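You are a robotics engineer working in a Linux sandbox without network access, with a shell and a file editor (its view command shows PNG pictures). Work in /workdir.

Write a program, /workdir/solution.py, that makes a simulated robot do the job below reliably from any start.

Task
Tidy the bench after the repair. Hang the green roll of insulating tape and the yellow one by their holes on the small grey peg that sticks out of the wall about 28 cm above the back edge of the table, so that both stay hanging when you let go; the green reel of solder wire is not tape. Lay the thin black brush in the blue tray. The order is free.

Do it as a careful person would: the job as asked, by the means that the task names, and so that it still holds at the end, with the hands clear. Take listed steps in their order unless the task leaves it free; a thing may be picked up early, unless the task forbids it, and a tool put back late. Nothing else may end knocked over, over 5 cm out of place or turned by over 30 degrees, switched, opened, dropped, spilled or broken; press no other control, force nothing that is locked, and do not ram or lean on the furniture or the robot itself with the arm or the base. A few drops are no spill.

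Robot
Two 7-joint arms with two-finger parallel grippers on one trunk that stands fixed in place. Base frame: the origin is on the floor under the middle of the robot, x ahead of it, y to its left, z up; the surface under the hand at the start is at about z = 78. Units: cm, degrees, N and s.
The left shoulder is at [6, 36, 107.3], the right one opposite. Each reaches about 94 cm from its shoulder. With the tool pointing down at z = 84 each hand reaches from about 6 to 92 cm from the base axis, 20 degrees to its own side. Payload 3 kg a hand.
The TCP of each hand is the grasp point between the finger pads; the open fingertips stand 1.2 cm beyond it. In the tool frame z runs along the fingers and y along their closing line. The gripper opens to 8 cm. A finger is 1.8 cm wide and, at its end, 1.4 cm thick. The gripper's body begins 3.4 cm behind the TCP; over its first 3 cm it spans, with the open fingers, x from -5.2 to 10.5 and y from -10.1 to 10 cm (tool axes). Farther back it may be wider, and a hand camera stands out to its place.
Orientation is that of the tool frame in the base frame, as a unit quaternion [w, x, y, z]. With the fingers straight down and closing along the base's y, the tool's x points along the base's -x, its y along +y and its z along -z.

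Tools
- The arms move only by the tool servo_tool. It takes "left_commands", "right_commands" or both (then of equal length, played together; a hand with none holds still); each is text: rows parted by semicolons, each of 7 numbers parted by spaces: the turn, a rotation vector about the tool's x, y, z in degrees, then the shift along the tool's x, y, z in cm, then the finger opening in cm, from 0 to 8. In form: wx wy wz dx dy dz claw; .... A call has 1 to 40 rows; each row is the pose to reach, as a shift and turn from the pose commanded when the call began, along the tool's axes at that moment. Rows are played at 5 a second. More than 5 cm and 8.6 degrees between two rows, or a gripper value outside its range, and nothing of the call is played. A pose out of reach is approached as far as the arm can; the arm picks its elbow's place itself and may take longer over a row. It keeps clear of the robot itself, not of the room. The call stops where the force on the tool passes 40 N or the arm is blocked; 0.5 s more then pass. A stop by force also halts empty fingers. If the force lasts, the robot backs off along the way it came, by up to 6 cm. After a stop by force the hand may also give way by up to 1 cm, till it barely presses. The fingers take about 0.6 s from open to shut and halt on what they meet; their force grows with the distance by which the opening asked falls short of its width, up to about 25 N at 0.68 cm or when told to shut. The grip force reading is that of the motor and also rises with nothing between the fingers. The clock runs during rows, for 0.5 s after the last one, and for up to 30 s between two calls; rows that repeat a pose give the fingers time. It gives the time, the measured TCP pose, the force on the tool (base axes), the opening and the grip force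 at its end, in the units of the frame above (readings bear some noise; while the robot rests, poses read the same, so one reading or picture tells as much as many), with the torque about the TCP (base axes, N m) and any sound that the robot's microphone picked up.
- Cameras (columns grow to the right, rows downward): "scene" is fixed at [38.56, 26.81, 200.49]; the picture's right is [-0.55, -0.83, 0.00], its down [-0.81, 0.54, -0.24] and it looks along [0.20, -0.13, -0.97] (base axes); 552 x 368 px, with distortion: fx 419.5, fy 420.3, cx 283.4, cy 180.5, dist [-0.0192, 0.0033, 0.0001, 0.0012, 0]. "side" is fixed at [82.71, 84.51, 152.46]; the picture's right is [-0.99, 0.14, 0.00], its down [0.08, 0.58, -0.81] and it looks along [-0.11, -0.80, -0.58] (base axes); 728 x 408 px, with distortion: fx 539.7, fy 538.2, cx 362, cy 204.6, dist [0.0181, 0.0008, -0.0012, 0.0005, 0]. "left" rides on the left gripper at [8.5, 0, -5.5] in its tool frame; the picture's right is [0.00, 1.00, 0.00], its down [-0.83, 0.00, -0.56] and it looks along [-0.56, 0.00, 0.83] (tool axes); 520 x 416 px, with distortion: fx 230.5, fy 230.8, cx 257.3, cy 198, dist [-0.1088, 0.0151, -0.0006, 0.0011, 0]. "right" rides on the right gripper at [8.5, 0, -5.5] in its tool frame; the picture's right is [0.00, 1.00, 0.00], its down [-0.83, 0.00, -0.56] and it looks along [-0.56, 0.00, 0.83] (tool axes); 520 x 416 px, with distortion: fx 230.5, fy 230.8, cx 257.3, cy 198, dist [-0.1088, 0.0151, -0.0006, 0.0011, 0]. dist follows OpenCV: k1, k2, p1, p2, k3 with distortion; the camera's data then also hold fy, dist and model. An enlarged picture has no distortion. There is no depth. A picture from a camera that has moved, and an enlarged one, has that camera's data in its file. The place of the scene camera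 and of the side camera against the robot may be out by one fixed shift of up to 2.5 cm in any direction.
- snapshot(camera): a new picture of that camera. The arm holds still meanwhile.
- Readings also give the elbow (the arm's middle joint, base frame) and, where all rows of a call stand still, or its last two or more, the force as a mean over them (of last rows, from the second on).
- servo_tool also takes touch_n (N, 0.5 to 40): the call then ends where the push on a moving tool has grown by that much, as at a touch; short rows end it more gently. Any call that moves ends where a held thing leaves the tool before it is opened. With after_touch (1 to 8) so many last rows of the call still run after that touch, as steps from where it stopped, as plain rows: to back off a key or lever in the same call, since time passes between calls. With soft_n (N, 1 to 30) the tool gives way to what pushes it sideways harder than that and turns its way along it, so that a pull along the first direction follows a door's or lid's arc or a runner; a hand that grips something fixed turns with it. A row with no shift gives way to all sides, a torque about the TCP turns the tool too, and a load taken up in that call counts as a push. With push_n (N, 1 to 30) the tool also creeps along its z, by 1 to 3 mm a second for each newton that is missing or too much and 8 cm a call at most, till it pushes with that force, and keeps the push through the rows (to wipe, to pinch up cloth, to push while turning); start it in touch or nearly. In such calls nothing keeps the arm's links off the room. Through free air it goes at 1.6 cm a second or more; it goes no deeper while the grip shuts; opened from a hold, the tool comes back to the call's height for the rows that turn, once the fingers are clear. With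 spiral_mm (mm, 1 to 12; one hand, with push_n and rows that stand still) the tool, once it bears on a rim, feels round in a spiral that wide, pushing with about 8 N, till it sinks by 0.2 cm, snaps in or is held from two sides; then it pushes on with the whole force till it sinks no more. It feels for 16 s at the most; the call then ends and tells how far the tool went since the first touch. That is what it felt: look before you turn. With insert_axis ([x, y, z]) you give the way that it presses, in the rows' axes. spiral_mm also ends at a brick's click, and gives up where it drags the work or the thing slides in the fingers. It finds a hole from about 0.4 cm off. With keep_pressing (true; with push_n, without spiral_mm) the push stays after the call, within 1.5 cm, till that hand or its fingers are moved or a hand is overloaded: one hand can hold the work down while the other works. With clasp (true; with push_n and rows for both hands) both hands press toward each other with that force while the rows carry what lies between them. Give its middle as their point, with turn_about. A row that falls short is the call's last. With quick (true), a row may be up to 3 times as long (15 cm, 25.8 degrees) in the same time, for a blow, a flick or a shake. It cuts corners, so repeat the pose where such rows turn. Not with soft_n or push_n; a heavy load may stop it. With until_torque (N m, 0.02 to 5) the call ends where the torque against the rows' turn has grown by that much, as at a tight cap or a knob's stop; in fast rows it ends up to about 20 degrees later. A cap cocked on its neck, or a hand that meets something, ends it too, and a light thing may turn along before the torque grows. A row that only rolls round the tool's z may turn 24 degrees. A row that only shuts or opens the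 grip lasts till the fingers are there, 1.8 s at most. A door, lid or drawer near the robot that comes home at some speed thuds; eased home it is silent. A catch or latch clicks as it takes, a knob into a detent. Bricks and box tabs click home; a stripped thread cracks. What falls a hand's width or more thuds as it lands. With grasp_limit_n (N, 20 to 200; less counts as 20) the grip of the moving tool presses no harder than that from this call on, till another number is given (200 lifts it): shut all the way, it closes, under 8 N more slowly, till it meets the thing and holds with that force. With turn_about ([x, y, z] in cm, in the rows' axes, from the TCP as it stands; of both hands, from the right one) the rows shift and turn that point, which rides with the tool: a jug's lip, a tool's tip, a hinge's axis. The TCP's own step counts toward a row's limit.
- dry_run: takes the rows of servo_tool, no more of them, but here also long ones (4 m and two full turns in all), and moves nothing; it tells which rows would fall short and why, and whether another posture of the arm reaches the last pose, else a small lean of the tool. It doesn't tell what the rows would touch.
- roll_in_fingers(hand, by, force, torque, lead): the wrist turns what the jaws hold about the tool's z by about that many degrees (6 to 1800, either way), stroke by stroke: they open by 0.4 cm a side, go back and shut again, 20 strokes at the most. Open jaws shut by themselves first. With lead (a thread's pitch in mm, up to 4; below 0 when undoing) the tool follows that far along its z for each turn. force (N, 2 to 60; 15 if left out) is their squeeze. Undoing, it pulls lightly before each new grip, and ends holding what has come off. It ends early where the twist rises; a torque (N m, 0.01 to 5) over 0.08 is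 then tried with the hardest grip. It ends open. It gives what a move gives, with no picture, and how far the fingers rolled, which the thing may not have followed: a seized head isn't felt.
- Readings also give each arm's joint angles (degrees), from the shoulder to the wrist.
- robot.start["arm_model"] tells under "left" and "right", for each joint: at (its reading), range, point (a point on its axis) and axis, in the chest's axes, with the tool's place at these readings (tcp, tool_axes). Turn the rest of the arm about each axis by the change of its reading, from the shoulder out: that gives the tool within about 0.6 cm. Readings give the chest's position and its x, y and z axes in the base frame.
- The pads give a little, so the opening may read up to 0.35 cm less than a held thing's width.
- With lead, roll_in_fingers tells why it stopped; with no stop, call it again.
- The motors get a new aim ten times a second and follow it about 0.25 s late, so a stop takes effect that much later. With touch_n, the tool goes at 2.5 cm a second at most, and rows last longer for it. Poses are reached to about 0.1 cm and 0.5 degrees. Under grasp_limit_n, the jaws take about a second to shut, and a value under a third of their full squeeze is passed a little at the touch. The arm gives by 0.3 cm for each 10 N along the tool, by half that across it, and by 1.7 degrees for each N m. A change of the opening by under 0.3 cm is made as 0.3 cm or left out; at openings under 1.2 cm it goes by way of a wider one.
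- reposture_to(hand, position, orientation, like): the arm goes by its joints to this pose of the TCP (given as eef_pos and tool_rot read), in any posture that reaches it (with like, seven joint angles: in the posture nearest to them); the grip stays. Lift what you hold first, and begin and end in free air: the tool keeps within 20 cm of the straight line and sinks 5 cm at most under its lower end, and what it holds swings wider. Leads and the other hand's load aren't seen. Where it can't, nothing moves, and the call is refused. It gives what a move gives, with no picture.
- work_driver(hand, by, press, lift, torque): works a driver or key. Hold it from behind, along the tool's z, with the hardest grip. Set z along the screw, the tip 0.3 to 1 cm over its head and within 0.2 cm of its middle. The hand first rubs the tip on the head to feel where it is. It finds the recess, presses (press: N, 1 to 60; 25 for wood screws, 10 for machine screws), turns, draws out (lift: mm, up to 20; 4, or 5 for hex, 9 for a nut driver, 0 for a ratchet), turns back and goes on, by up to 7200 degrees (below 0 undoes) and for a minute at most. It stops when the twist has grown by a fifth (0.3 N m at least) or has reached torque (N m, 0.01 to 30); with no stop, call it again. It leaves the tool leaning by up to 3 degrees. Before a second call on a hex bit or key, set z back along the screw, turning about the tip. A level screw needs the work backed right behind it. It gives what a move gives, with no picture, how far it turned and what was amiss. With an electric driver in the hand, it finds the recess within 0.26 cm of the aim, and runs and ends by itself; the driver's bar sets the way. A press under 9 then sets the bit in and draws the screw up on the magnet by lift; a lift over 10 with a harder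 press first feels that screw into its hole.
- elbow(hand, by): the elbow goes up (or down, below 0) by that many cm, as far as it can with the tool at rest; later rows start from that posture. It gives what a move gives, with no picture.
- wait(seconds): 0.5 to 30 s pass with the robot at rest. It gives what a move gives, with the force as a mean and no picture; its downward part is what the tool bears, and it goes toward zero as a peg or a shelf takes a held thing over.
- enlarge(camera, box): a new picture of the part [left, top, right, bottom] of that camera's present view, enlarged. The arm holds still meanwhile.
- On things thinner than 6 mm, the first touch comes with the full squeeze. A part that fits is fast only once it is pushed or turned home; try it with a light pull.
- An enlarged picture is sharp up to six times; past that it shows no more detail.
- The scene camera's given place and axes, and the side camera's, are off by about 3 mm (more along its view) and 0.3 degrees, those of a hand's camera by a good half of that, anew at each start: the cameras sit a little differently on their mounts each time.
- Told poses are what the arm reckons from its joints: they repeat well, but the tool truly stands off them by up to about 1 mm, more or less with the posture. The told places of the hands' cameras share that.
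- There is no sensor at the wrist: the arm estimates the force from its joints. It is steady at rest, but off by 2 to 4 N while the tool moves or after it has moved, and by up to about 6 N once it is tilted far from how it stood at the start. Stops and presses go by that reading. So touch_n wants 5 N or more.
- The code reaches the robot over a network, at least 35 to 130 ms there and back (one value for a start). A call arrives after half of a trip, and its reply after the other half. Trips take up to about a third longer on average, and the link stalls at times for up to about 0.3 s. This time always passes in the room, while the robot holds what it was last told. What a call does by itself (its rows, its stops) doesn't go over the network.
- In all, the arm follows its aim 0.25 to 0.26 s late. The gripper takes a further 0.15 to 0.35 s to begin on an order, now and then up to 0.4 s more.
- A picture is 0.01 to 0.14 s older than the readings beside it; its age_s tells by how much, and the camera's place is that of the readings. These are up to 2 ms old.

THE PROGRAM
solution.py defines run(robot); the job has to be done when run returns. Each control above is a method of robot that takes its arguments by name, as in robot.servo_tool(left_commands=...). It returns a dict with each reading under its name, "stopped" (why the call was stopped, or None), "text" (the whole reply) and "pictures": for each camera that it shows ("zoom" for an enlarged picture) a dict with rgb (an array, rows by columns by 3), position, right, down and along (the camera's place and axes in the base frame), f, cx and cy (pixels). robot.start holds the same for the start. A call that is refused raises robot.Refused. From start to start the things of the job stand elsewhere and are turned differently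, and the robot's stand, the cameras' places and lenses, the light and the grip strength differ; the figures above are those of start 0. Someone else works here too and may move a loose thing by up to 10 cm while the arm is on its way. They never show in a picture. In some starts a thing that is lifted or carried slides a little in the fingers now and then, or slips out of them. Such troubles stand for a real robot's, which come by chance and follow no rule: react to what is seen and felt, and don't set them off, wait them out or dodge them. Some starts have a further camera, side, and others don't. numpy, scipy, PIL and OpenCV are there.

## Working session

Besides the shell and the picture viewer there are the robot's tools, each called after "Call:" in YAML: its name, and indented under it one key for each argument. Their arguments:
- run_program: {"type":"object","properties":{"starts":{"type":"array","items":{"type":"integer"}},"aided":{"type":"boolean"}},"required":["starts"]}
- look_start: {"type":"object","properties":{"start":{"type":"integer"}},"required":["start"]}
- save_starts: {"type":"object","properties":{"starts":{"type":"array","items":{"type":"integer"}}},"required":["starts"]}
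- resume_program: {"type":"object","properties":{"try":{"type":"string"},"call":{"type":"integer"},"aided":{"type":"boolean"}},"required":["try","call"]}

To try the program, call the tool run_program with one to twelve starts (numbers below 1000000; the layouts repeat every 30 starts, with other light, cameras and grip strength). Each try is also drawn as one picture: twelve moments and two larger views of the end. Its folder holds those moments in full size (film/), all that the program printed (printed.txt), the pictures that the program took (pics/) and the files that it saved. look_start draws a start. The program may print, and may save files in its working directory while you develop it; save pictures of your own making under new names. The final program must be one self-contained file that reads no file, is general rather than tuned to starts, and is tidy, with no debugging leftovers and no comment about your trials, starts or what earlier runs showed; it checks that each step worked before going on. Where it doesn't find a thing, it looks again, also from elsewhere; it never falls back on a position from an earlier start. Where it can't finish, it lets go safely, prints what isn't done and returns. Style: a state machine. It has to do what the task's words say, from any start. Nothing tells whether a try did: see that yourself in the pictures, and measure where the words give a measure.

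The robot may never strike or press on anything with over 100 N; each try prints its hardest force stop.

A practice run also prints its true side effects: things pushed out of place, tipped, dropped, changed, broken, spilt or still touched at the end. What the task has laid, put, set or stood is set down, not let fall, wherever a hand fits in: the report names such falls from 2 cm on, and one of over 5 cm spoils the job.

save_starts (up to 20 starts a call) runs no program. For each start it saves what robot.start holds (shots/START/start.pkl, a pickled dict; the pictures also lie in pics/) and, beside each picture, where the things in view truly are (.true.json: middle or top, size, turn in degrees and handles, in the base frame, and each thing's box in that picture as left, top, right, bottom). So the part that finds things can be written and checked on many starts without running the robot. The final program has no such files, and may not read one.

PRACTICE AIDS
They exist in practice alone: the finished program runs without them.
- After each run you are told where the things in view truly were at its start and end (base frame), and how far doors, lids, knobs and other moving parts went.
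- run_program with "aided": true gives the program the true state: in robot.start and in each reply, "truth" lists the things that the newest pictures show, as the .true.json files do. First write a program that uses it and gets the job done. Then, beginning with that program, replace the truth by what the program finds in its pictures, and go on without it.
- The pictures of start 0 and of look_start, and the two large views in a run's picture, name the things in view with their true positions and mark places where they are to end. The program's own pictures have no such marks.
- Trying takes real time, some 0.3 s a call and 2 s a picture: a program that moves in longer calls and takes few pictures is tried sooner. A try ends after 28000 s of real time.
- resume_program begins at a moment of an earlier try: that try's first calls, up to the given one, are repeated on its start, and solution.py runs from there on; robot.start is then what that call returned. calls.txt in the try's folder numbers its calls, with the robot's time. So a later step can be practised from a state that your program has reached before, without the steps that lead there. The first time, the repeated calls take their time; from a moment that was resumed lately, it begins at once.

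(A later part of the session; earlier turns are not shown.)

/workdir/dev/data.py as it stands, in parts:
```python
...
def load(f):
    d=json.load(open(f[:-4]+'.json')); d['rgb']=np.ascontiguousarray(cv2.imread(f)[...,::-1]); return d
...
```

Call:
run_program:
  starts: [147,121,123,126,130,134,137,141,142,149]
  aided: false

```text
start 147: the program ran to its end; ended at 271 s after 199 calls; force stops 0; side effects: none; picture: runs/030_start147/film.png
truly, at the start (base frame, cm): insulating tape middle [75.0, 15.7, 78.9], turned -91.0 degrees; tape peg top [101.0, 25.0, 106.5], turned -90.0 degrees; insulating tape middle [66.5, 16.0, 78.9], turned -90.0 degrees; anti-static brush middle [19.5, -22.3, 78.7], turned 93.0 degrees; parts tray top [32.0, -37.0, 78.3], turned 0.0 degrees; glue spreader middle [56.8, -26.1, 78.6], turned -88.0 degrees; brown leather phone sleeve middle [66.6, -24.5, 78.2], turned -102.0 degrees; screen glue pot middle [66.5, -35.5, 78.6], turned -90.0 degrees; yellow and red screwdriver middle [58.8, -9.3, 80.8], turned -75.0 degrees; cell tester slider middle [52.3, 19.4, 80.7], slid to -0.0 (shut 0.0, open 0.4); heating plate dial middle [48.6, 27.3, 81.1], turned to 0.0 degrees (shut 0.0, open 270.0); remote exit key middle [61.5, -12.2, 79.7], slid to -0.0 (shut 0.0, open 0.1); remote channel down key middle [58.5, -12.2, 79.7], slid to -0.0 (shut 0.0, open 0.1); remote text key middle [57.3, -12.4, 79.7], slid to -0.0 (shut 0.0, open 0.1); heating plate middle [56.0, 33.5, 81.5], turned -90.0 degrees; remote play key middle [64.2, -11.8, 79.7], slid to -0.0 (shut 0.0, open 0.1)
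truly, at the end (base frame, cm): insulating tape middle [102.3, 25.1, 104.7], turned 81.0 degrees; tape peg top [101.0, 25.0, 106.5], turned -90.0 degrees; insulating tape middle [100.2, 25.0, 104.9], turned 76.0 degrees; anti-static brush middle [37.3, -35.1, 79.1], turned 90.0 degrees; parts tray top [32.0, -37.0, 78.3], turned 0.0 degrees; ultrasonic bath lid middle [57.6, 65.0, 90.1], turned to -0.0 degrees (shut 0.0, open 105.0); heating plate middle [56.0, 33.5, 81.5], turned -90.0 degrees; charger start key middle [47.3, -46.3, 79.7], slid to -0.0 (shut 0.0, open 0.2); battery charger middle [53.5, -43.5, 79.9], turned -90.0 degrees; heating plate dial middle [48.6, 27.3, 81.1], turned to 0.0 degrees (shut 0.0, open 270.0); spare phone battery middle [50.0, -34.4, 78.2], turned -88.0 degrees; green circuit board middle [49.5, 50.5, 78.1], turned -10.0 degrees; soldering iron middle [62.4, -58.5, 82.1], turned 90.0 degrees; polishing sponge middle [33.0, 45.0, 78.9]; soldering iron lead middle [58.8, -52.6, 78.8]; spare phone battery middle [32.0, -42.0, 78.6], turned 2.0 degrees
truly, parts that move: cell tester slider slides from 0 (shut) to 4 (open) mm: -0 at the start, -0 to -0 on the way, -0 at the end; heating plate dial turns from 0 (shut) to 270 (open) degrees: 0 at the start, 0 to 0 on the way, 0 at the end; remote exit key slides from 0 (shut) to 1 (open) mm: -0 at the start, -0 to -0 on the way, -0 at the end; remote channel down key slides from 0 (shut) to 1 (open) mm: -0 at the start, -0 to -0 on the way, -0 at the end; remote text key slides from 0 (shut) to 1 (open) mm: -0 at the start, -0 to -0 on the way, -0 at the end; remote play key slides from 0 (shut) to 1 (open) mm: -0 at the start, -0 to -0 on the way, -0 at the end; charger start key slides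 from 0 (shut) to 2 (open) mm: -0 at the start, -0 to -0 on the way, -0 at the end; spray bottle trigger turns from 0 (shut) to 20 (open) degrees: -0 at the start, -0 to -0 on the way, -0 at the end

start 121: the program ran to its end; ended at 202 s after 168 calls; force stops 0; side effects: none; picture: runs/030_start121/film.png
truly, at the start (base frame, cm): insulating tape middle [74.5, 16.5, 78.9], turned -90.0 degrees; tape peg top [101.0, 25.0, 106.5], turned -90.0 degrees; insulating tape middle [66.5, 16.0, 78.9], turned -90.0 degrees; anti-static brush middle [32.0, 12.9, 78.7], turned -30.0 degrees; parts tray top [32.0, -37.0, 78.3], turned 0.0 degrees; heating plate middle [56.0, 33.5, 81.5], turned -90.0 degrees; heating plate dial middle [48.6, 27.3, 81.1], turned to 0.0 degrees (shut 0.0, open 270.0); yellow and red screwdriver middle [58.8, -9.3, 80.8], turned -75.0 degrees; cell tester slider middle [52.3, 19.3, 80.7], slid to -0.0 (shut 0.0, open 0.4); remote channel down key middle [58.5, -12.3, 79.7], slid to -0.0 (shut 0.0, open 0.1); remote exit key middle [61.5, -12.2, 79.7], slid to -0.0 (shut 0.0, open 0.1); remote text key middle [57.2, -12.4, 79.7], slid to -0.0 (shut 0.0, open 0.1); remote number three key middle [56.0, -12.6, 79.7], slid to -0.0 (shut 0.0, open 0.1); remote right arrow key middle [62.8, -11.4, 79.7], slid to -0.0 (shut 0.0, open 0.1); remote mute key middle [57.1, -10.9, 79.7], slid to -0.0 (shut 0.0, open 0.1); remote down arrow key middle [61.6, -10.5, 79.7], slid to -0.0 (shut 0.0, open 0.1)
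truly, at the end (base frame, cm): insulating tape middle [102.3, 24.9, 104.7], turned -82.0 degrees; tape peg top [101.0, 25.0, 106.5], turned -90.0 degrees; insulating tape middle [100.3, 25.0, 104.9], turned 80.0 degrees; anti-static brush middle [37.1, -36.0, 79.1], turned -90.0 degrees; parts tray top [32.0, -37.0, 78.3], turned 0.0 degrees; ultrasonic bath lid middle [57.6, 65.0, 90.1], turned to -0.0 degrees (shut 0.0, open 105.0); heating plate middle [56.0, 33.5, 81.5], turned -90.0 degrees; charger start key middle [47.3, -46.3, 79.7], slid to -0.0 (shut 0.0, open 0.2); battery charger middle [53.5, -43.5, 79.9], turned -90.0 degrees; heating plate dial middle [48.6, 27.3, 81.1], turned to 0.0 degrees (shut 0.0, open 270.0); spare phone battery middle [50.0, -34.4, 78.2], turned -88.0 degrees; green circuit board middle [49.5, 50.5, 78.1], turned -10.0 degrees; soldering iron middle [62.4, -58.5, 82.1], turned 90.0 degrees; polishing sponge middle [33.0, 45.0, 78.9]; soldering iron lead middle [58.8, -52.6, 78.8]; spare phone battery middle [32.0, -42.0, 78.6], turned 2.0 degrees
truly, parts that move: heating plate dial turns from 0 (shut) to 270 (open) degrees: 0 at the start, 0 to 0 on the way, 0 at the end; cell tester slider slides from 0 (shut) to 4 (open) mm: -0 at the start, -0 to -0 on the way, -0 at the end; remote channel down key slides from 0 (shut) to 1 (open) mm: -0 at the start, -0 to -0 on the way, -0 at the end; remote exit key slides from 0 (shut) to 1 (open) mm: -0 at the start, -0 to -0 on the way, -0 at the end; remote text key slides from 0 (shut) to 1 (open) mm: -0 at the start, -0 to -0 on the way, -0 at the end; remote number three key slides from 0 (shut) to 1 (open) mm: -0 at the start, -0 to -0 on the way, -0 at the end; remote right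 arrow key slides from 0 (shut) to 1 (open) mm: -0 at the start, -0 to -0 on the way, -0 at the end; remote mute key slides from 0 (shut) to 1 (open) mm: -0 at the start, -0 to -0 on the way, -0 at the end
Setback with the green roll: stopped in row 4 (left hand): the held thing left the tool.

start 123: the program ran to its end; ended at 213 s after 163 calls; force stops 0; side effects: none; picture: runs/030_start123/film.png
truly, at the start (base frame, cm): insulating tape middle [74.5, 21.5, 78.9], turned -90.0 degrees; tape peg top [101.0, 30.0, 106.5], turned -90.0 degrees; insulating tape middle [66.5, 21.0, 78.9], turned -90.0 degrees; anti-static brush middle [29.7, -8.5, 78.7], turned 19.0 degrees; parts tray top [32.0, -32.0, 78.3], turned 0.0 degrees; heating plate middle [56.0, 38.5, 81.5], turned -90.0 degrees; heating plate dial middle [48.6, 32.3, 81.1], turned to 0.0 degrees (shut 0.0, open 270.0); cell tester slider middle [52.3, 24.4, 80.7], slid to -0.0 (shut 0.0, open 0.4); yellow and red screwdriver middle [58.8, -4.3, 80.8], turned -75.0 degrees; remote channel down key middle [58.5, -7.2, 79.7], slid to -0.0 (shut 0.0, open 0.1); remote exit key middle [61.5, -7.2, 79.7], slid to -0.0 (shut 0.0, open 0.1); remote text key middle [57.3, -7.4, 79.7], slid to -0.0 (shut 0.0, open 0.1); remote number three key middle [56.0, -7.6, 79.7], slid to -0.0 (shut 0.0, open 0.1); remote right arrow key middle [62.8, -6.4, 79.7], slid to -0.0 (shut 0.0, open 0.1); remote number six key middle [54.9, -7.7, 79.7], slid to -0.0 (shut 0.0, open 0.1); remote play key middle [64.2, -6.8, 79.7], slid to -0.0 (shut 0.0, open 0.1)
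truly, at the end (base frame, cm): insulating tape middle [102.5, 30.0, 104.7], turned 87.0 degrees; tape peg top [101.0, 30.0, 106.5], turned -90.0 degrees; insulating tape middle [100.4, 30.0, 104.9], turned 78.0 degrees; anti-static brush middle [36.7, -29.5, 79.1], turned 90.0 degrees; parts tray top [32.0, -32.0, 78.3], turned 0.0 degrees; heating plate middle [56.0, 38.5, 81.5], turned -90.0 degrees; heating plate dial middle [48.6, 32.3, 81.1], turned to 0.0 degrees (shut 0.0, open 270.0); charger start key middle [47.3, -41.3, 79.7], slid to -0.0 (shut 0.0, open 0.2); battery charger middle [53.5, -38.5, 79.9], turned -90.0 degrees; soldering iron middle [62.4, -53.5, 82.1], turned 90.0 degrees; soldering iron lead middle [58.8, -47.6, 78.8]; ultrasonic bath lid middle [57.6, 70.0, 90.1], turned to -0.0 degrees (shut 0.0, open 105.0); cell tester slider middle [52.3, 24.4, 80.7], slid to -0.0 (shut 0.0, open 0.4); spare phone battery middle [50.0, -29.4, 78.2], turned -88.0 degrees; green circuit board middle [49.5, 55.5, 78.1], turned -10.0 degrees; spare phone battery middle [32.0, -37.0, 78.6], turned 2.0 degrees
truly, parts that move: heating plate dial turns from 0 (shut) to 270 (open) degrees: 0 at the start, 0 to 0 on the way, 0 at the end; cell tester slider slides from 0 (shut) to 4 (open) mm: -0 at the start, -0 to -0 on the way, -0 at the end; remote channel down key slides from 0 (shut) to 1 (open) mm: -0 at the start, -0 to -0 on the way, -0 at the end; remote exit key slides from 0 (shut) to 1 (open) mm: -0 at the start, -0 to -0 on the way, -0 at the end; remote text key slides from 0 (shut) to 1 (open) mm: -0 at the start, -0 to -0 on the way, -0 at the end; remote number three key slides from 0 (shut) to 1 (open) mm: -0 at the start, -0 to -0 on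 the way, -0 at the end; remote right arrow key slides from 0 (shut) to 1 (open) mm: -0 at the start, -0 to -0 on the way, -0 at the end; remote number six key slides from 0 (shut) to 1 (open) mm: -0 at the start, -0 to -0 on the way, -0 at the end
Setback with the green roll: it is not seen to lie where it did.

start 126: the program ran to its end; ended at 179 s after 144 calls; force stops 0; side effects: none; picture: runs/030_start126/film.png
truly, at the start (base frame, cm): insulating tape middle [74.5, 21.5, 78.9], turned -90.0 degrees; tape peg top [101.0, 30.0, 106.5], turned -90.0 degrees; insulating tape middle [66.5, 21.0, 78.9], turned -90.0 degrees; anti-static brush middle [35.7, 12.8, 78.7], turned 115.0 degrees; parts tray top [32.0, -32.0, 78.3], turned 0.0 degrees; heating plate dial middle [48.6, 32.3, 81.1], turned to 0.0 degrees (shut 0.0, open 270.0); heating plate middle [56.0, 38.5, 81.5], turned -90.0 degrees; cell tester slider middle [52.3, 24.3, 80.7], slid to -0.0 (shut 0.0, open 0.4)
truly, at the end (base frame, cm): insulating tape middle [102.3, 30.0, 104.7], turned 1.0 degrees; tape peg top [101.0, 30.0, 106.5], turned -90.0 degrees; insulating tape middle [100.2, 30.0, 104.9], turned 76.0 degrees; anti-static brush middle [37.3, -31.7, 79.1], turned 90.0 degrees; parts tray top [32.0, -32.0, 78.3], turned 0.0 degrees; heating plate middle [56.0, 38.5, 81.5], turned -90.0 degrees; charger start key middle [47.3, -41.3, 79.7], slid to -0.0 (shut 0.0, open 0.2); battery charger middle [53.5, -38.5, 79.9], turned -90.0 degrees; soldering iron middle [62.4, -53.5, 82.1], turned 90.0 degrees; soldering iron lead middle [58.8, -47.6, 78.8]; ultrasonic bath lid middle [57.6, 70.0, 90.1], turned to -0.0 degrees (shut 0.0, open 105.0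); cell tester slider middle [52.3, 24.3, 80.7], slid to -0.0 (shut 0.0, open 0.4); spare phone battery middle [50.0, -29.4, 78.2], turned -88.0 degrees; green circuit board middle [49.5, 55.5, 78.1], turned -10.0 degrees; polishing sponge middle [33.0, 50.0, 78.9]; spare phone battery middle [32.0, -37.0, 78.6], turned 2.0 degrees
truly, parts that move: heating plate dial turns from 0 (shut) to 270 (open) degrees: 0 at the start, 0 to 0 on the way, 0 at the end; cell tester slider slides from 0 (shut) to 4 (open) mm: -0 at the start, -0 to -0 on the way, -0 at the end; charger start key slides from 0 (shut) to 2 (open) mm: -0 at the start, -0 to -0 on the way, -0 at the end; spray bottle trigger turns from 0 (shut) to 20 (open) degrees: -0 at the start, -0 to -0 on the way, -0 at the end; press crank turns from 0 (shut) to 1440 (open) degrees: 0 at the start, 0 to 0 on the way, 0 at the end; label printer key slides from 0 (shut) to 2 (open) mm: -0 at the start, -0 to -0 on the way, -0 at the end; remote power key slides from 0 (shut) to 1 (open) mm: -0 at the start, -0 to -0 on the way, -0 at the end; ultrasonic bath lid turns from 0 (shut) to 105 (open) degrees: -0 at the start, -0 to -0 on the way, -0 at the end

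start 130: the program ran to its end; ended at 212 s after 164 calls; force stops 0; side effects: none; picture: runs/030_start130/film.png
truly, at the start (base frame, cm): insulating tape middle [74.2, 19.7, 78.9], turned 89.0 degrees; tape peg top [101.0, 25.0, 106.5], turned -90.0 degrees; insulating tape middle [66.5, 16.0, 78.9], turned -90.0 degrees; anti-static brush middle [30.3, -2.9, 78.7], turned -41.0 degrees; parts tray top [32.0, -37.0, 78.3], turned 0.0 degrees; heating plate middle [56.0, 33.5, 81.5], turned -90.0 degrees; spray bottle trigger middle [92.5, 40.6, 100.5], turned to -0.0 degrees (shut 0.0, open 20.0); press crank middle [81.5, 49.9, 90.2], turned to 0.0 degrees (shut 0.0, open 1440.0); heating plate dial middle [48.6, 27.3, 81.1], turned to 0.0 degrees (shut 0.0, open 270.0); ultrasonic bath lid middle [57.6, 65.0, 90.1], turned to -0.0 degrees (shut 0.0, open 105.0); cell tester slider middle [52.3, 19.3, 80.7], slid to -0.0 (shut 0.0, open 0.4); blue spudger middle [64.5, 49.5, 78.2], turned -2.0 degrees; mobile phone middle [74.5, 37.0, 78.4], turned -86.0 degrees; yellow and red screwdriver middle [58.8, -9.3, 80.8], turned -75.0 degrees
truly, at the end (base frame, cm): insulating tape middle [102.3, 25.0, 104.7], turned 177.0 degrees; tape peg top [101.0, 25.0, 106.5], turned -90.0 degrees; insulating tape middle [100.2, 25.0, 104.9], turned 86.0 degrees; anti-static brush middle [37.4, -35.5, 79.1], turned -90.0 degrees; parts tray top [32.0, -37.0, 78.3], turned 0.0 degrees; ultrasonic bath lid middle [57.6, 65.0, 90.1], turned to -0.0 degrees (shut 0.0, open 105.0); heating plate middle [56.0, 33.5, 81.5], turned -90.0 degrees; charger start key middle [47.3, -46.3, 79.7], slid to -0.0 (shut 0.0, open 0.2); battery charger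 middle [53.5, -43.5, 79.9], turned -90.0 degrees; heating plate dial middle [48.6, 27.3, 81.1], turned to 0.0 degrees (shut 0.0, open 270.0); spare phone battery middle [50.0, -34.4, 78.2], turned -88.0 degrees; green circuit board middle [49.5, 50.5, 78.1], turned -10.0 degrees; soldering iron middle [62.4, -58.5, 82.1], turned 90.0 degrees; polishing sponge middle [33.0, 45.0, 78.9]; soldering iron lead middle [58.8, -52.6, 78.8]; spare phone battery middle [32.0, -42.0, 78.6], turned 2.0 degrees
truly, parts that move: spray bottle trigger turns from 0 (shut) to 20 (open) degrees: -0 at the start, -0 to -0 on the way, -0 at the end; press crank turns from 0 (shut) to 1440 (open) degrees: 0 at the start, 0 to 0 on the way, 0 at the end; heating plate dial turns from 0 (shut) to 270 (open) degrees: 0 at the start, 0 to 0 on the way, 0 at the end; ultrasonic bath lid turns from 0 (shut) to 105 (open) degrees: -0 at the start, -0 to -0 on the way, -0 at the end; cell tester slider slides from 0 (shut) to 4 (open) mm: -0 at the start, -0 to -0 on the way, -0 at the end; charger start key slides from 0 (shut) to 2 (open) mm: -0 at the start, -0 to -0 on the way, -0 at the end; press platen slides from 0 (shut) to 24 (open) mm: 0 at the start, 0 to 0 on the way, 0 at the end; label printer key slides from 0 (shut) to 2 (open) mm: -0 at the start, -0 to -0 on the way, -0 at the end
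Setback with the yellow roll: it is not seen to lie where it did.

start 134: the program ran to its end; ended at 204 s after 163 calls; force stops 0; side effects: none; picture: runs/030_start134/film.png
truly, at the start (base frame, cm): insulating tape middle [74.8, 25.2, 78.9], turned 14.0 degrees; tape peg top [101.0, 35.0, 106.5], turned -90.0 degrees; insulating tape middle [66.5, 26.0, 78.9], turned -90.0 degrees; anti-static brush middle [34.7, 13.8, 78.7], turned 85.0 degrees; parts tray top [32.0, -27.0, 78.3], turned 0.0 degrees; yellow and red screwdriver middle [58.8, 0.7, 80.8], turned -75.0 degrees; hot-air gun middle [74.9, -5.6, 79.4], turned -90.0 degrees; remote play key middle [64.2, -1.9, 79.7], slid to -0.0 (shut 0.0, open 0.1); remote exit key middle [61.5, -2.2, 79.7], slid to -0.0 (shut 0.0, open 0.1); remote right arrow key middle [62.8, -1.4, 79.7], slid to -0.0 (shut 0.0, open 0.1); brown leather phone sleeve middle [66.6, -14.5, 78.2], turned -102.0 degrees; remote up arrow key middle [63.7, -0.3, 79.7], slid to -0.0 (shut 0.0, open 0.1); remote guide key middle [66.1, 0.2, 79.7], slid to -0.0 (shut 0.0, open 0.1); remote ok key middle [62.6, -0.4, 79.7], slid to -0.0 (shut 0.0, open 0.1); remote down arrow key middle [61.6, -0.5, 79.7], slid to -0.0 (shut 0.0, open 0.1); remote channel down key middle [58.5, -2.3, 79.7], slid to -0.0 (shut 0.0, open 0.1)
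truly, at the end (base frame, cm): insulating tape middle [102.1, 35.0, 104.7], turned 90.0 degrees; tape peg top [101.0, 35.0, 106.5], turned -90.0 degrees; insulating tape middle [100.0, 35.0, 104.9], turned 77.0 degrees; anti-static brush middle [37.4, -26.3, 79.1], turned 90.0 degrees; parts tray top [32.0, -27.0, 78.3], turned 0.0 degrees; heating plate dial middle [48.6, 37.3, 81.1], turned to 0.0 degrees (shut 0.0, open 270.0); heating plate middle [56.0, 43.5, 81.5], turned -90.0 degrees; soldering iron middle [62.4, -48.5, 82.1], turned 90.0 degrees; charger start key middle [47.3, -36.3, 79.7], slid to -0.0 (shut 0.0, open 0.2); battery charger middle [53.5, -33.5, 79.9], turned -90.0 degrees; cell tester slider middle [52.3, 29.3, 80.7], slid to -0.0 (shut 0.0, open 0.4); soldering iron lead middle [58.8, -42.6, 78.8]; cell tester middle [50.5, 26.5, 79.4], turned -90.0 degrees; soldering iron stand middle [60.8, -48.5, 80.8], turned 90.0 degrees; triple-a cell middle [57.8, 26.5, 78.9], turned -90.0 degrees; spare phone battery middle [50.0, -24.4, 78.2], turned -88.0 degrees
truly, parts that move: remote play key slides from 0 (shut) to 1 (open) mm: -0 at the start, -0 to -0 on the way, -0 at the end; remote exit key slides from 0 (shut) to 1 (open) mm: -0 at the start, -0 to -0 on the way, -0 at the end; remote right arrow key slides from 0 (shut) to 1 (open) mm: -0 at the start, -0 to -0 on the way, -0 at the end; remote up arrow key slides from 0 (shut) to 1 (open) mm: -0 at the start, -0 to -0 on the way, -0 at the end; remote guide key slides from 0 (shut) to 1 (open) mm: -0 at the start, -0 to -0 on the way, -0 at the end; remote ok key slides from 0 (shut) to 1 (open) mm: -0 at the start, -0 to -0 on the way, -0 at the end; remote down arrow key slides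 from 0 (shut) to 1 (open) mm: -0 at the start, -0 to -0 on the way, -0 at the end; remote channel down key slides from 0 (shut) to 1 (open) mm: -0 at the start, -0 to -0 on the way, -0 at the end
Setback with the green roll: it is not seen to lie where it did.

start 137: the program ran to its end; ended at 181 s after 144 calls; force stops 0; side effects: none; picture: runs/030_start137/film.png
truly, at the start (base frame, cm): insulating tape middle [74.5, 16.5, 78.9], turned -90.0 degrees; tape peg top [101.0, 25.0, 106.5], turned -90.0 degrees; insulating tape middle [66.5, 16.0, 78.9], turned -90.0 degrees; anti-static brush middle [34.2, -3.8, 78.7], turned -55.0 degrees; parts tray top [32.0, -37.0, 78.3], turned 0.0 degrees; heating plate dial middle [48.6, 27.3, 81.1], turned to 0.0 degrees (shut 0.0, open 270.0); cell tester slider middle [52.3, 19.3, 80.7], slid to -0.0 (shut 0.0, open 0.4); heating plate middle [56.0, 33.5, 81.5], turned -90.0 degrees; yellow and red screwdriver middle [58.8, -9.3, 80.8], turned -75.0 degrees; remote last key middle [52.7, -13.0, 79.7], slid to -0.0 (shut 0.0, open 0.1); remote number nine key middle [53.8, -12.8, 79.7], slid to -0.0 (shut 0.0, open 0.1); remote number six key middle [54.9, -12.7, 79.7], slid to -0.0 (shut 0.0, open 0.1); remote number zero key middle [52.5, -11.4, 79.7], slid to -0.0 (shut 0.0, open 0.1); remote number three key middle [56.0, -12.6, 79.7], slid to -0.0 (shut 0.0, open 0.1); remote number eight key middle [53.6, -11.2, 79.7], slid to -0.0 (shut 0.0, open 0.1); remote number five key middle [54.7, -11.1, 79.7], slid to -0.0 (shut 0.0, open 0.1)
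truly, at the end (base frame, cm): insulating tape middle [102.5, 25.0, 104.7], turned 16.0 degrees; tape peg top [101.0, 25.0, 106.5], turned -90.0 degrees; insulating tape middle [100.3, 25.0, 104.9], turned 80.0 degrees; anti-static brush middle [36.7, -35.7, 79.1], turned -90.0 degrees; parts tray top [32.0, -37.0, 78.3], turned 0.0 degrees; ultrasonic bath lid middle [57.6, 65.0, 90.1], turned to -0.0 degrees (shut 0.0, open 105.0); heating plate middle [56.0, 33.5, 81.5], turned -90.0 degrees; charger start key middle [47.3, -46.3, 79.7], slid to -0.0 (shut 0.0, open 0.2); battery charger middle [53.5, -43.5, 79.9], turned -90.0 degrees; heating plate dial middle [48.6, 27.3, 81.1], turned to 0.0 degrees (shut 0.0, open 270.0); spare phone battery middle [50.0, -34.4, 78.2], turned -88.0 degrees; green circuit board middle [49.5, 50.5, 78.1], turned -10.0 degrees; soldering iron middle [62.4, -58.5, 82.1], turned 90.0 degrees; polishing sponge middle [33.0, 45.0, 78.9]; soldering iron lead middle [58.8, -52.6, 78.8]; spare phone battery middle [32.0, -42.0, 78.6], turned 2.0 degrees
truly, parts that move: heating plate dial turns from 0 (shut) to 270 (open) degrees: 0 at the start, 0 to 0 on the way, 0 at the end; cell tester slider slides from 0 (shut) to 4 (open) mm: -0 at the start, -0 to -0 on the way, -0 at the end; remote last key slides from 0 (shut) to 1 (open) mm: -0 at the start, -0 to -0 on the way, -0 at the end; remote number nine key slides from 0 (shut) to 1 (open) mm: -0 at the start, -0 to -0 on the way, -0 at the end; remote number six key slides from 0 (shut) to 1 (open) mm: -0 at the start, -0 to -0 on the way, -0 at the end; remote number zero key slides from 0 (shut) to 1 (open) mm: -0 at the start, -0 to -0 on the way, -0 at the end; remote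 number three key slides from 0 (shut) to 1 (open) mm: -0 at the start, -0 to -0 on the way, -0 at the end; remote number eight key slides from 0 (shut) to 1 (open) mm: -0 at the start, -0 to -0 on the way, -0 at the end

start 141: the program ran to its end; ended at 207 s after 167 calls; force stops 0; side effects: none; picture: runs/030_start141/film.png
truly, at the start (base frame, cm): insulating tape middle [74.5, 16.5, 78.9], turned -90.0 degrees; tape peg top [101.0, 25.0, 106.5], turned -90.0 degrees; insulating tape middle [66.5, 16.0, 78.9], turned -90.0 degrees; anti-static brush middle [31.4, -7.4, 78.7], turned -137.0 degrees; parts tray top [32.0, -37.0, 78.3], turned 0.0 degrees; heating plate middle [56.0, 33.5, 81.5], turned -90.0 degrees; spray bottle trigger middle [92.5, 40.7, 100.5], turned to -0.0 degrees (shut 0.0, open 20.0)
truly, at the end (base frame, cm): insulating tape middle [102.3, 25.0, 104.7], turned -7.0 degrees; tape peg top [101.0, 25.0, 106.5], turned -90.0 degrees; insulating tape middle [100.2, 25.0, 104.9], turned 85.0 degrees; anti-static brush middle [36.8, -35.8, 79.1], turned -90.0 degrees; parts tray top [32.0, -37.0, 78.3], turned 0.0 degrees; ultrasonic bath lid middle [57.6, 65.0, 90.1], turned to -0.0 degrees (shut 0.0, open 105.0); heating plate middle [56.0, 33.5, 81.5], turned -90.0 degrees; charger start key middle [47.3, -46.3, 79.7], slid to -0.0 (shut 0.0, open 0.2); battery charger middle [53.5, -43.5, 79.9], turned -90.0 degrees; heating plate dial middle [48.6, 27.3, 81.1], turned to 0.0 degrees (shut 0.0, open 270.0); spare phone battery middle [50.0, -34.4, 78.2], turned -88.0 degrees; green circuit board middle [49.5, 50.5, 78.1], turned -10.0 degrees; soldering iron middle [62.4, -58.5, 82.1], turned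 90.0 degrees; polishing sponge middle [33.0, 45.0, 78.9]; soldering iron lead middle [58.8, -52.6, 78.8]; parts tray middle [32.0, -37.0, 80.0], turned 0.0 degrees
truly, parts that move: spray bottle trigger turns from 0 (shut) to 20 (open) degrees: -0 at the start, -0 to -0 on the way, -0 at the end; charger start key slides from 0 (shut) to 2 (open) mm: -0 at the start, -0 to -0 on the way, -0 at the end; press crank turns from 0 (shut) to 1440 (open) degrees: 0 at the start, 0 to 0 on the way, 0 at the end; press platen slides from 0 (shut) to 24 (open) mm: 0 at the start, 0 to 0 on the way, 0 at the end; label printer key slides from 0 (shut) to 2 (open) mm: -0 at the start, -0 to -0 on the way, -0 at the end; cell tester slider slides from 0 (shut) to 4 (open) mm: -0 at the start, -0 to -0 on the way, -0 at the end; remote power key slides from 0 (shut) to 1 (open) mm: -0 at the start, -0 to -0 on the way, -0 at the end; left flash screw turns from 0 (shut) to 1080 (open) degrees: 0 at the start, 0 to 0 on the way, 0 at the end
Setback with the yellow roll: stopped in row 5 (left hand): the held thing left the tool.

start 142: the program ran to its end; ended at 188 s after 143 calls; force stops 0; side effects: none; picture: runs/030_start142/film.png
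truly, at the start (base frame, cm): insulating tape middle [74.5, 21.5, 78.9], turned -90.0 degrees; tape peg top [101.0, 30.0, 106.5], turned -90.0 degrees; insulating tape middle [66.5, 21.0, 78.9], turned -90.0 degrees; anti-static brush middle [40.2, 16.5, 78.7], turned -115.0 degrees; parts tray top [32.0, -32.0, 78.3], turned 0.0 degrees; yellow and red screwdriver middle [58.8, -4.3, 80.8], turned -75.0 degrees; remote number six key middle [54.9, -7.7, 79.7], slid to -0.0 (shut 0.0, open 0.1); remote number three key middle [56.0, -7.6, 79.7], slid to -0.0 (shut 0.0, open 0.1); remote number nine key middle [53.8, -7.8, 79.7], slid to -0.0 (shut 0.0, open 0.1); remote number five key middle [54.7, -6.1, 79.7], slid to -0.0 (shut 0.0, open 0.1); remote number two key middle [55.9, -6.0, 79.7], slid to -0.0 (shut 0.0, open 0.1); remote number eight key middle [53.6, -6.2, 79.7], slid to -0.0 (shut 0.0, open 0.1); remote last key middle [52.7, -8.0, 79.7], slid to -0.0 (shut 0.0, open 0.1); remote channel down key middle [58.5, -7.2, 79.7], slid to -0.0 (shut 0.0, open 0.1); remote number zero key middle [52.5, -6.4, 79.7], slid to -0.0 (shut 0.0, open 0.1); remote number four key middle [54.6, -4.5, 79.7], slid to -0.0 (shut 0.0, open 0.1)
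truly, at the end (base frame, cm): insulating tape middle [102.0, 29.9, 104.7], turned 28.0 degrees; tape peg top [101.0, 30.0, 106.5], turned -90.0 degrees; insulating tape middle [99.8, 30.0, 104.9], turned 70.0 degrees; anti-static brush middle [37.5, -30.8, 79.1], turned -90.0 degrees; parts tray top [32.0, -32.0, 78.3], turned 0.0 degrees; heating plate middle [56.0, 38.5, 81.5], turned -90.0 degrees; charger start key middle [47.3, -41.3, 79.7], slid to -0.0 (shut 0.0, open 0.2); battery charger middle [53.5, -38.5, 79.9], turned -90.0 degrees; soldering iron middle [62.4, -53.5, 82.1], turned 90.0 degrees; soldering iron lead middle [58.8, -47.6, 78.8]; ultrasonic bath lid middle [57.6, 70.0, 90.1], turned to -0.0 degrees (shut 0.0, open 105.0); cell tester slider middle [52.3, 24.4, 80.7], slid to -0.0 (shut 0.0, open 0.4); spare phone battery middle [50.0, -29.4, 78.2], turned -88.0 degrees; green circuit board middle [49.5, 55.5, 78.1], turned -10.0 degrees; polishing sponge middle [33.0, 50.0, 78.9]; spare phone battery middle [32.0, -37.0, 78.6], turned 2.0 degrees
truly, parts that move: remote number six key slides from 0 (shut) to 1 (open) mm: -0 at the start, -0 to -0 on the way, -0 at the end; remote number three key slides from 0 (shut) to 1 (open) mm: -0 at the start, -0 to -0 on the way, -0 at the end; remote number nine key slides from 0 (shut) to 1 (open) mm: -0 at the start, -0 to -0 on the way, -0 at the end; remote number five key slides from 0 (shut) to 1 (open) mm: -0 at the start, -0 to -0 on the way, -0 at the end; remote number two key slides from 0 (shut) to 1 (open) mm: -0 at the start, -0 to -0 on the way, -0 at the end; remote number eight key slides from 0 (shut) to 1 (open) mm: -0 at the start, -0 to -0 on the way, -0 at the end; remote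 last key slides from 0 (shut) to 1 (open) mm: -0 at the start, -0 to -0 on the way, -0 at the end; remote channel down key slides from 0 (shut) to 1 (open) mm: -0 at the start, -0 to -0 on the way, -0 at the end

start 149: the program ran to its end; ended at 200 s after 164 calls; force stops 0; side effects: none; picture: runs/030_start149/film.png
truly, at the start (base frame, cm): insulating tape middle [74.5, 16.5, 78.9], turned -90.0 degrees; tape peg top [101.0, 25.0, 106.5], turned -90.0 degrees; insulating tape middle [66.5, 16.0, 78.9], turned -90.0 degrees; anti-static brush middle [29.5, -0.1, 78.7], turned 86.0 degrees; parts tray top [32.0, -37.0, 78.3], turned 0.0 degrees; heating plate middle [56.0, 33.5, 81.5], turned -90.0 degrees; spray bottle trigger middle [92.5, 40.6, 100.5], turned to -0.0 degrees (shut 0.0, open 20.0); press crank middle [81.5, 49.9, 90.2], turned to 0.0 degrees (shut 0.0, open 1440.0); heating plate dial middle [48.6, 27.3, 81.1], turned to 0.0 degrees (shut 0.0, open 270.0); cell tester slider middle [52.3, 19.3, 80.7], slid to -0.0 (shut 0.0, open 0.4); ultrasonic bath lid middle [57.6, 65.0, 90.1], turned to -0.0 degrees (shut 0.0, open 105.0); mobile phone middle [74.5, 37.0, 78.4], turned -86.0 degrees; blue spudger middle [64.5, 49.5, 78.2], turned -2.0 degrees; triple-a cell middle [59.5, 16.5, 78.9], turned -90.0 degrees; triple-a cell middle [61.2, 16.5, 78.9], turned -90.0 degrees; triple-a cell middle [57.8, 16.5, 78.9], turned -90.0 degrees
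truly, at the end (base frame, cm): insulating tape middle [102.3, 25.0, 104.7], turned 88.0 degrees; tape peg top [101.0, 25.0, 106.5], turned -90.0 degrees; insulating tape middle [100.2, 25.0, 104.9], turned 72.0 degrees; anti-static brush middle [37.1, -34.8, 79.1], turned -90.0 degrees; parts tray top [32.0, -37.0, 78.3], turned 0.0 degrees; ultrasonic bath lid middle [57.6, 65.0, 90.1], turned to -0.0 degrees (shut 0.0, open 105.0); heating plate middle [56.0, 33.5, 81.5], turned -90.0 degrees; charger start key middle [47.3, -46.3, 79.7], slid to -0.0 (shut 0.0, open 0.2); battery charger middle [53.5, -43.5, 79.9], turned -90.0 degrees; heating plate dial middle [48.6, 27.3, 81.1], turned to 0.0 degrees (shut 0.0, open 270.0); spare phone battery middle [50.0, -34.4, 78.2], turned -88.0 degrees; green circuit board middle [49.5, 50.5, 78.1], turned -10.0 degrees; soldering iron middle [62.4, -58.5, 82.1], turned 90.0 degrees; soldering iron lead middle [58.8, -52.6, 78.8]; polishing sponge middle [33.0, 45.0, 78.9]; spare phone battery middle [32.0, -42.0, 78.6], turned 2.0 degrees
truly, parts that move: spray bottle trigger turns from 0 (shut) to 20 (open) degrees: -0 at the start, -0 to -0 on the way, -0 at the end; press crank turns from 0 (shut) to 1440 (open) degrees: 0 at the start, 0 to 0 on the way, 0 at the end; heating plate dial turns from 0 (shut) to 270 (open) degrees: 0 at the start, 0 to 0 on the way, 0 at the end; cell tester slider slides from 0 (shut) to 4 (open) mm: -0 at the start, -0 to -0 on the way, -0 at the end; ultrasonic bath lid turns from 0 (shut) to 105 (open) degrees: -0 at the start, -0 to -0 on the way, -0 at the end; charger start key slides from 0 (shut) to 2 (open) mm: -0 at the start, -0 to -0 on the way, -0 at the end; press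 platen slides from 0 (shut) to 24 (open) mm: 0 at the start, 0 to 0 on the way, 0 at the end; label printer key slides from 0 (shut) to 2 (open) mm: -0 at the start, -0 to -0 on the way, -0 at the end
Setback with the green roll: it is not seen to lie where it did.
```

View /workdir/runs/030_start147/film.png

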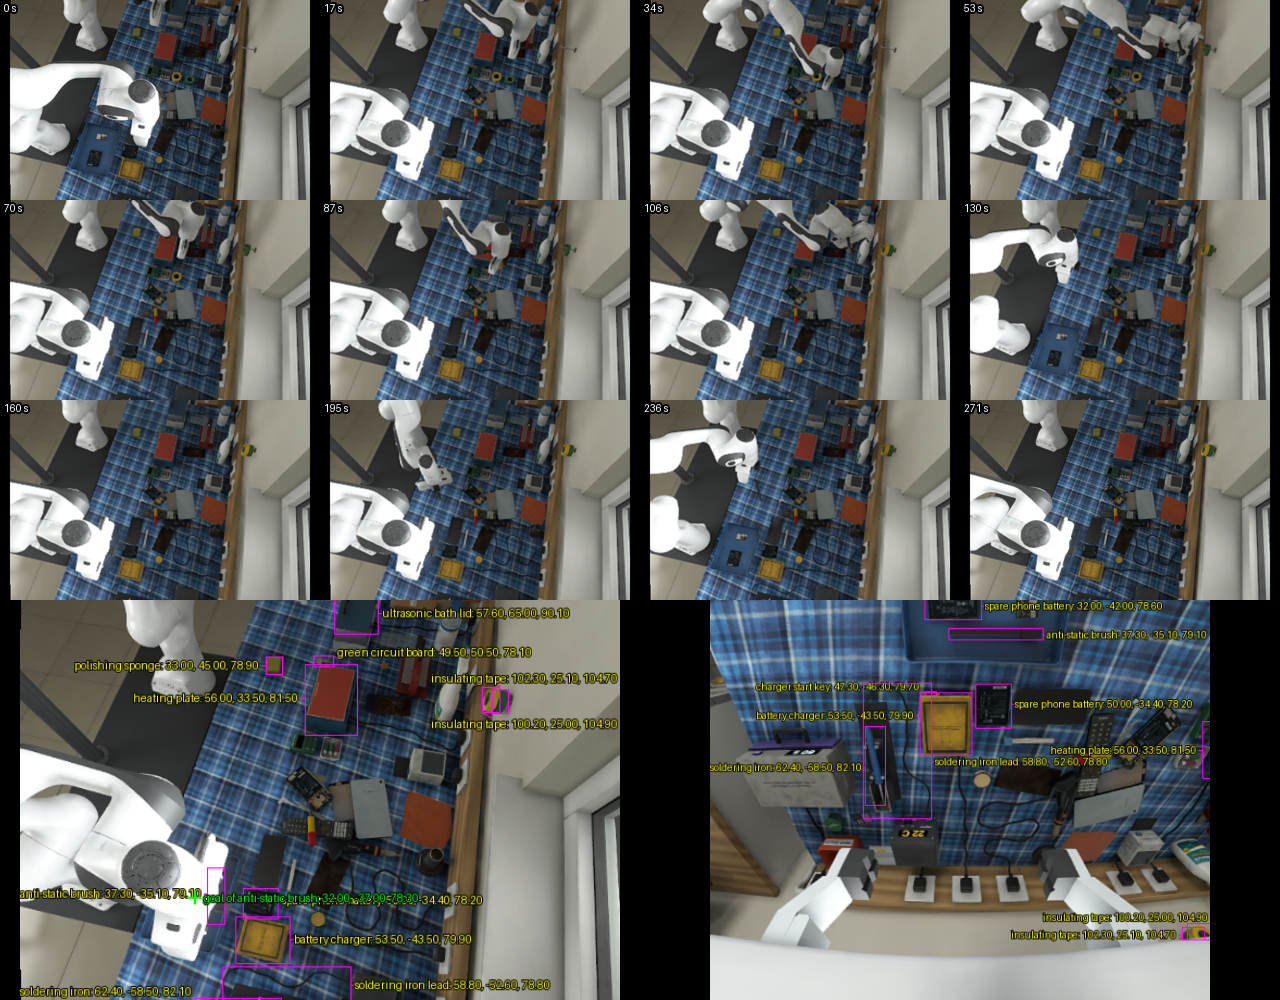

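View /workdir/runs/030_start121/film.png

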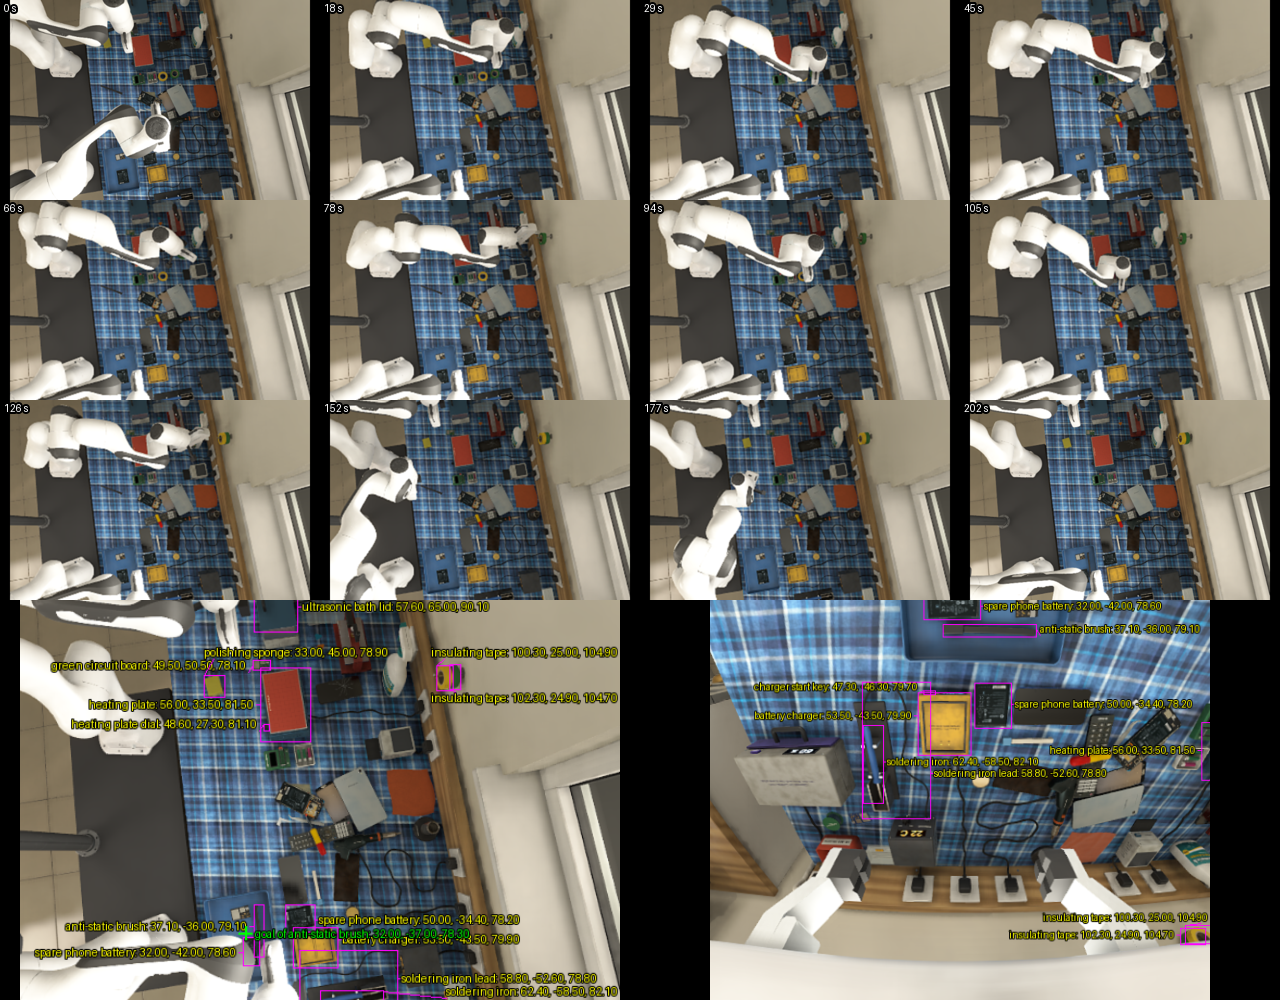

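View /workdir/runs/030_start141/film.png

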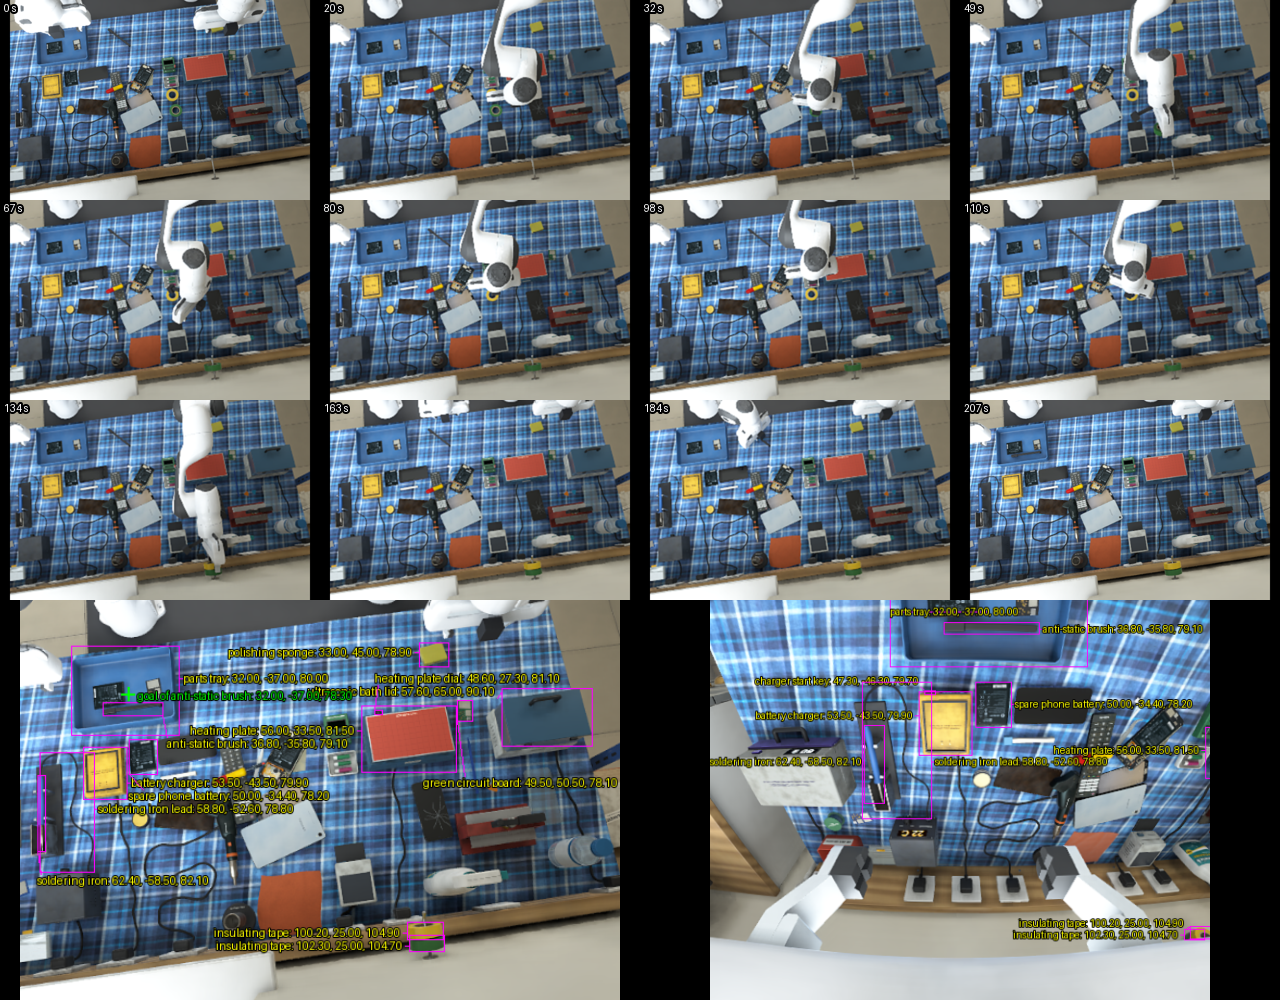

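```bash
cd /workdir; for r in runs/030_*; do echo "== $r: $(cat $r/printed.txt)"; done; ls runs/030_start121 runs/030_start121/film; grep -n -B6 -A6 "left the tool" runs/030_start121/calls.txt | cut -c1-260; echo; grep -n -B6 -A6 "left the tool" runs/030_start141/calls.txt | cut -c1-260
```

```text
== runs/030_start121: Setback with the green roll: stopped in row 4 (left hand): the held thing left the tool.
== runs/030_start123: Setback with the green roll: it is not seen to lie where it did.
== runs/030_start126: 
== runs/030_start130: Setback with the yellow roll: it is not seen to lie where it did.
== runs/030_start134: Setback with the green roll: it is not seen to lie where it did.
== runs/030_start137: 
== runs/030_start141: Setback with the yellow roll: stopped in row 5 (left hand): the held thing left the tool.
== runs/030_start142: 
== runs/030_start147: 
== runs/030_start149: Setback with the green roll: it is not seen to lie where it did.
runs/030_start121:
calls.txt
film
film.png
pics
printed.txt
solution.py

runs/030_start121/film:
00_0s.png
01_18s.png
02_29s.png
03_45s.png
04_66s.png
05_78s.png
06_94s.png
07_105s.png
08_126s.png
09_152s.png
10_177s.png
11_202s.png
```

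```bash
cd /workdir; sed -n 28,42p runs/030_start121/calls.txt | cut -c1-200; echo; sed -n 66,84p runs/030_start141/calls.txt | cut -c1-200; python3 - <<'E'
import glob,cv2,numpy as np,json
rows=[]
for s in (123,126,130,134,137,142,149):
    z=sorted(glob.glob(f'runs/030_start{s}/pics/*zoom*.png'))
    # last enlarged picture = brush check; last one of the left camera = peg check
    left=[p for p in z if json.load(open(p[:-4]+'.json'))['position'][2]>100 and json.load(open(p[:-4]+'.json'))['position'][0]>70]
    ims=[cv2.resize(cv2.imread(p),(200,200)) for p in (left[-1],z[-1])]
    im=np.vstack(ims); cv2.putText(im,str(s),(4,18),0,0.6,(0,0,255),2); rows.append(im)
cv2.imwrite('dev/ends030.png',np.hstack(rows))
E
cmp solution.py dev/final_v3.py && cmp solution.py runs/030_start149/solution.py && echo same
```

```text
28 23.6 s snapshot
29 26.8 s dry_run
30 27.9 s servo_tool
31 29.1 s servo_tool
32 29.1 s snapshot
33 34.4 s servo_tool
34 34.4 s snapshot
35 36.3 s servo_tool
36 37.7 s servo_tool
37 38.5 s servo_tool
38 39.7 s servo_tool
39 40.6 s servo_tool
40 41.8 s servo_tool
41 43.0 s servo_tool
42 43.0 s snapshot

66 75.1 s snapshot
67 76.2 s servo_tool
68 76.3 s snapshot
69 80.0 s dry_run
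70 81.3 s servo_tool
71 82.3 s servo_tool
72 82.4 s snapshot
73 87.7 s servo_tool
74 87.8 s snapshot
75 89.6 s servo_tool
76 91.2 s servo_tool
77 92.1 s servo_tool
78 93.1 s servo_tool
79 93.9 s servo_tool
80 95.3 s servo_tool
81 97.0 s servo_tool
82 97.1 s snapshot
83 98.2 s servo_tool
84 98.3 s snapshot
same
```

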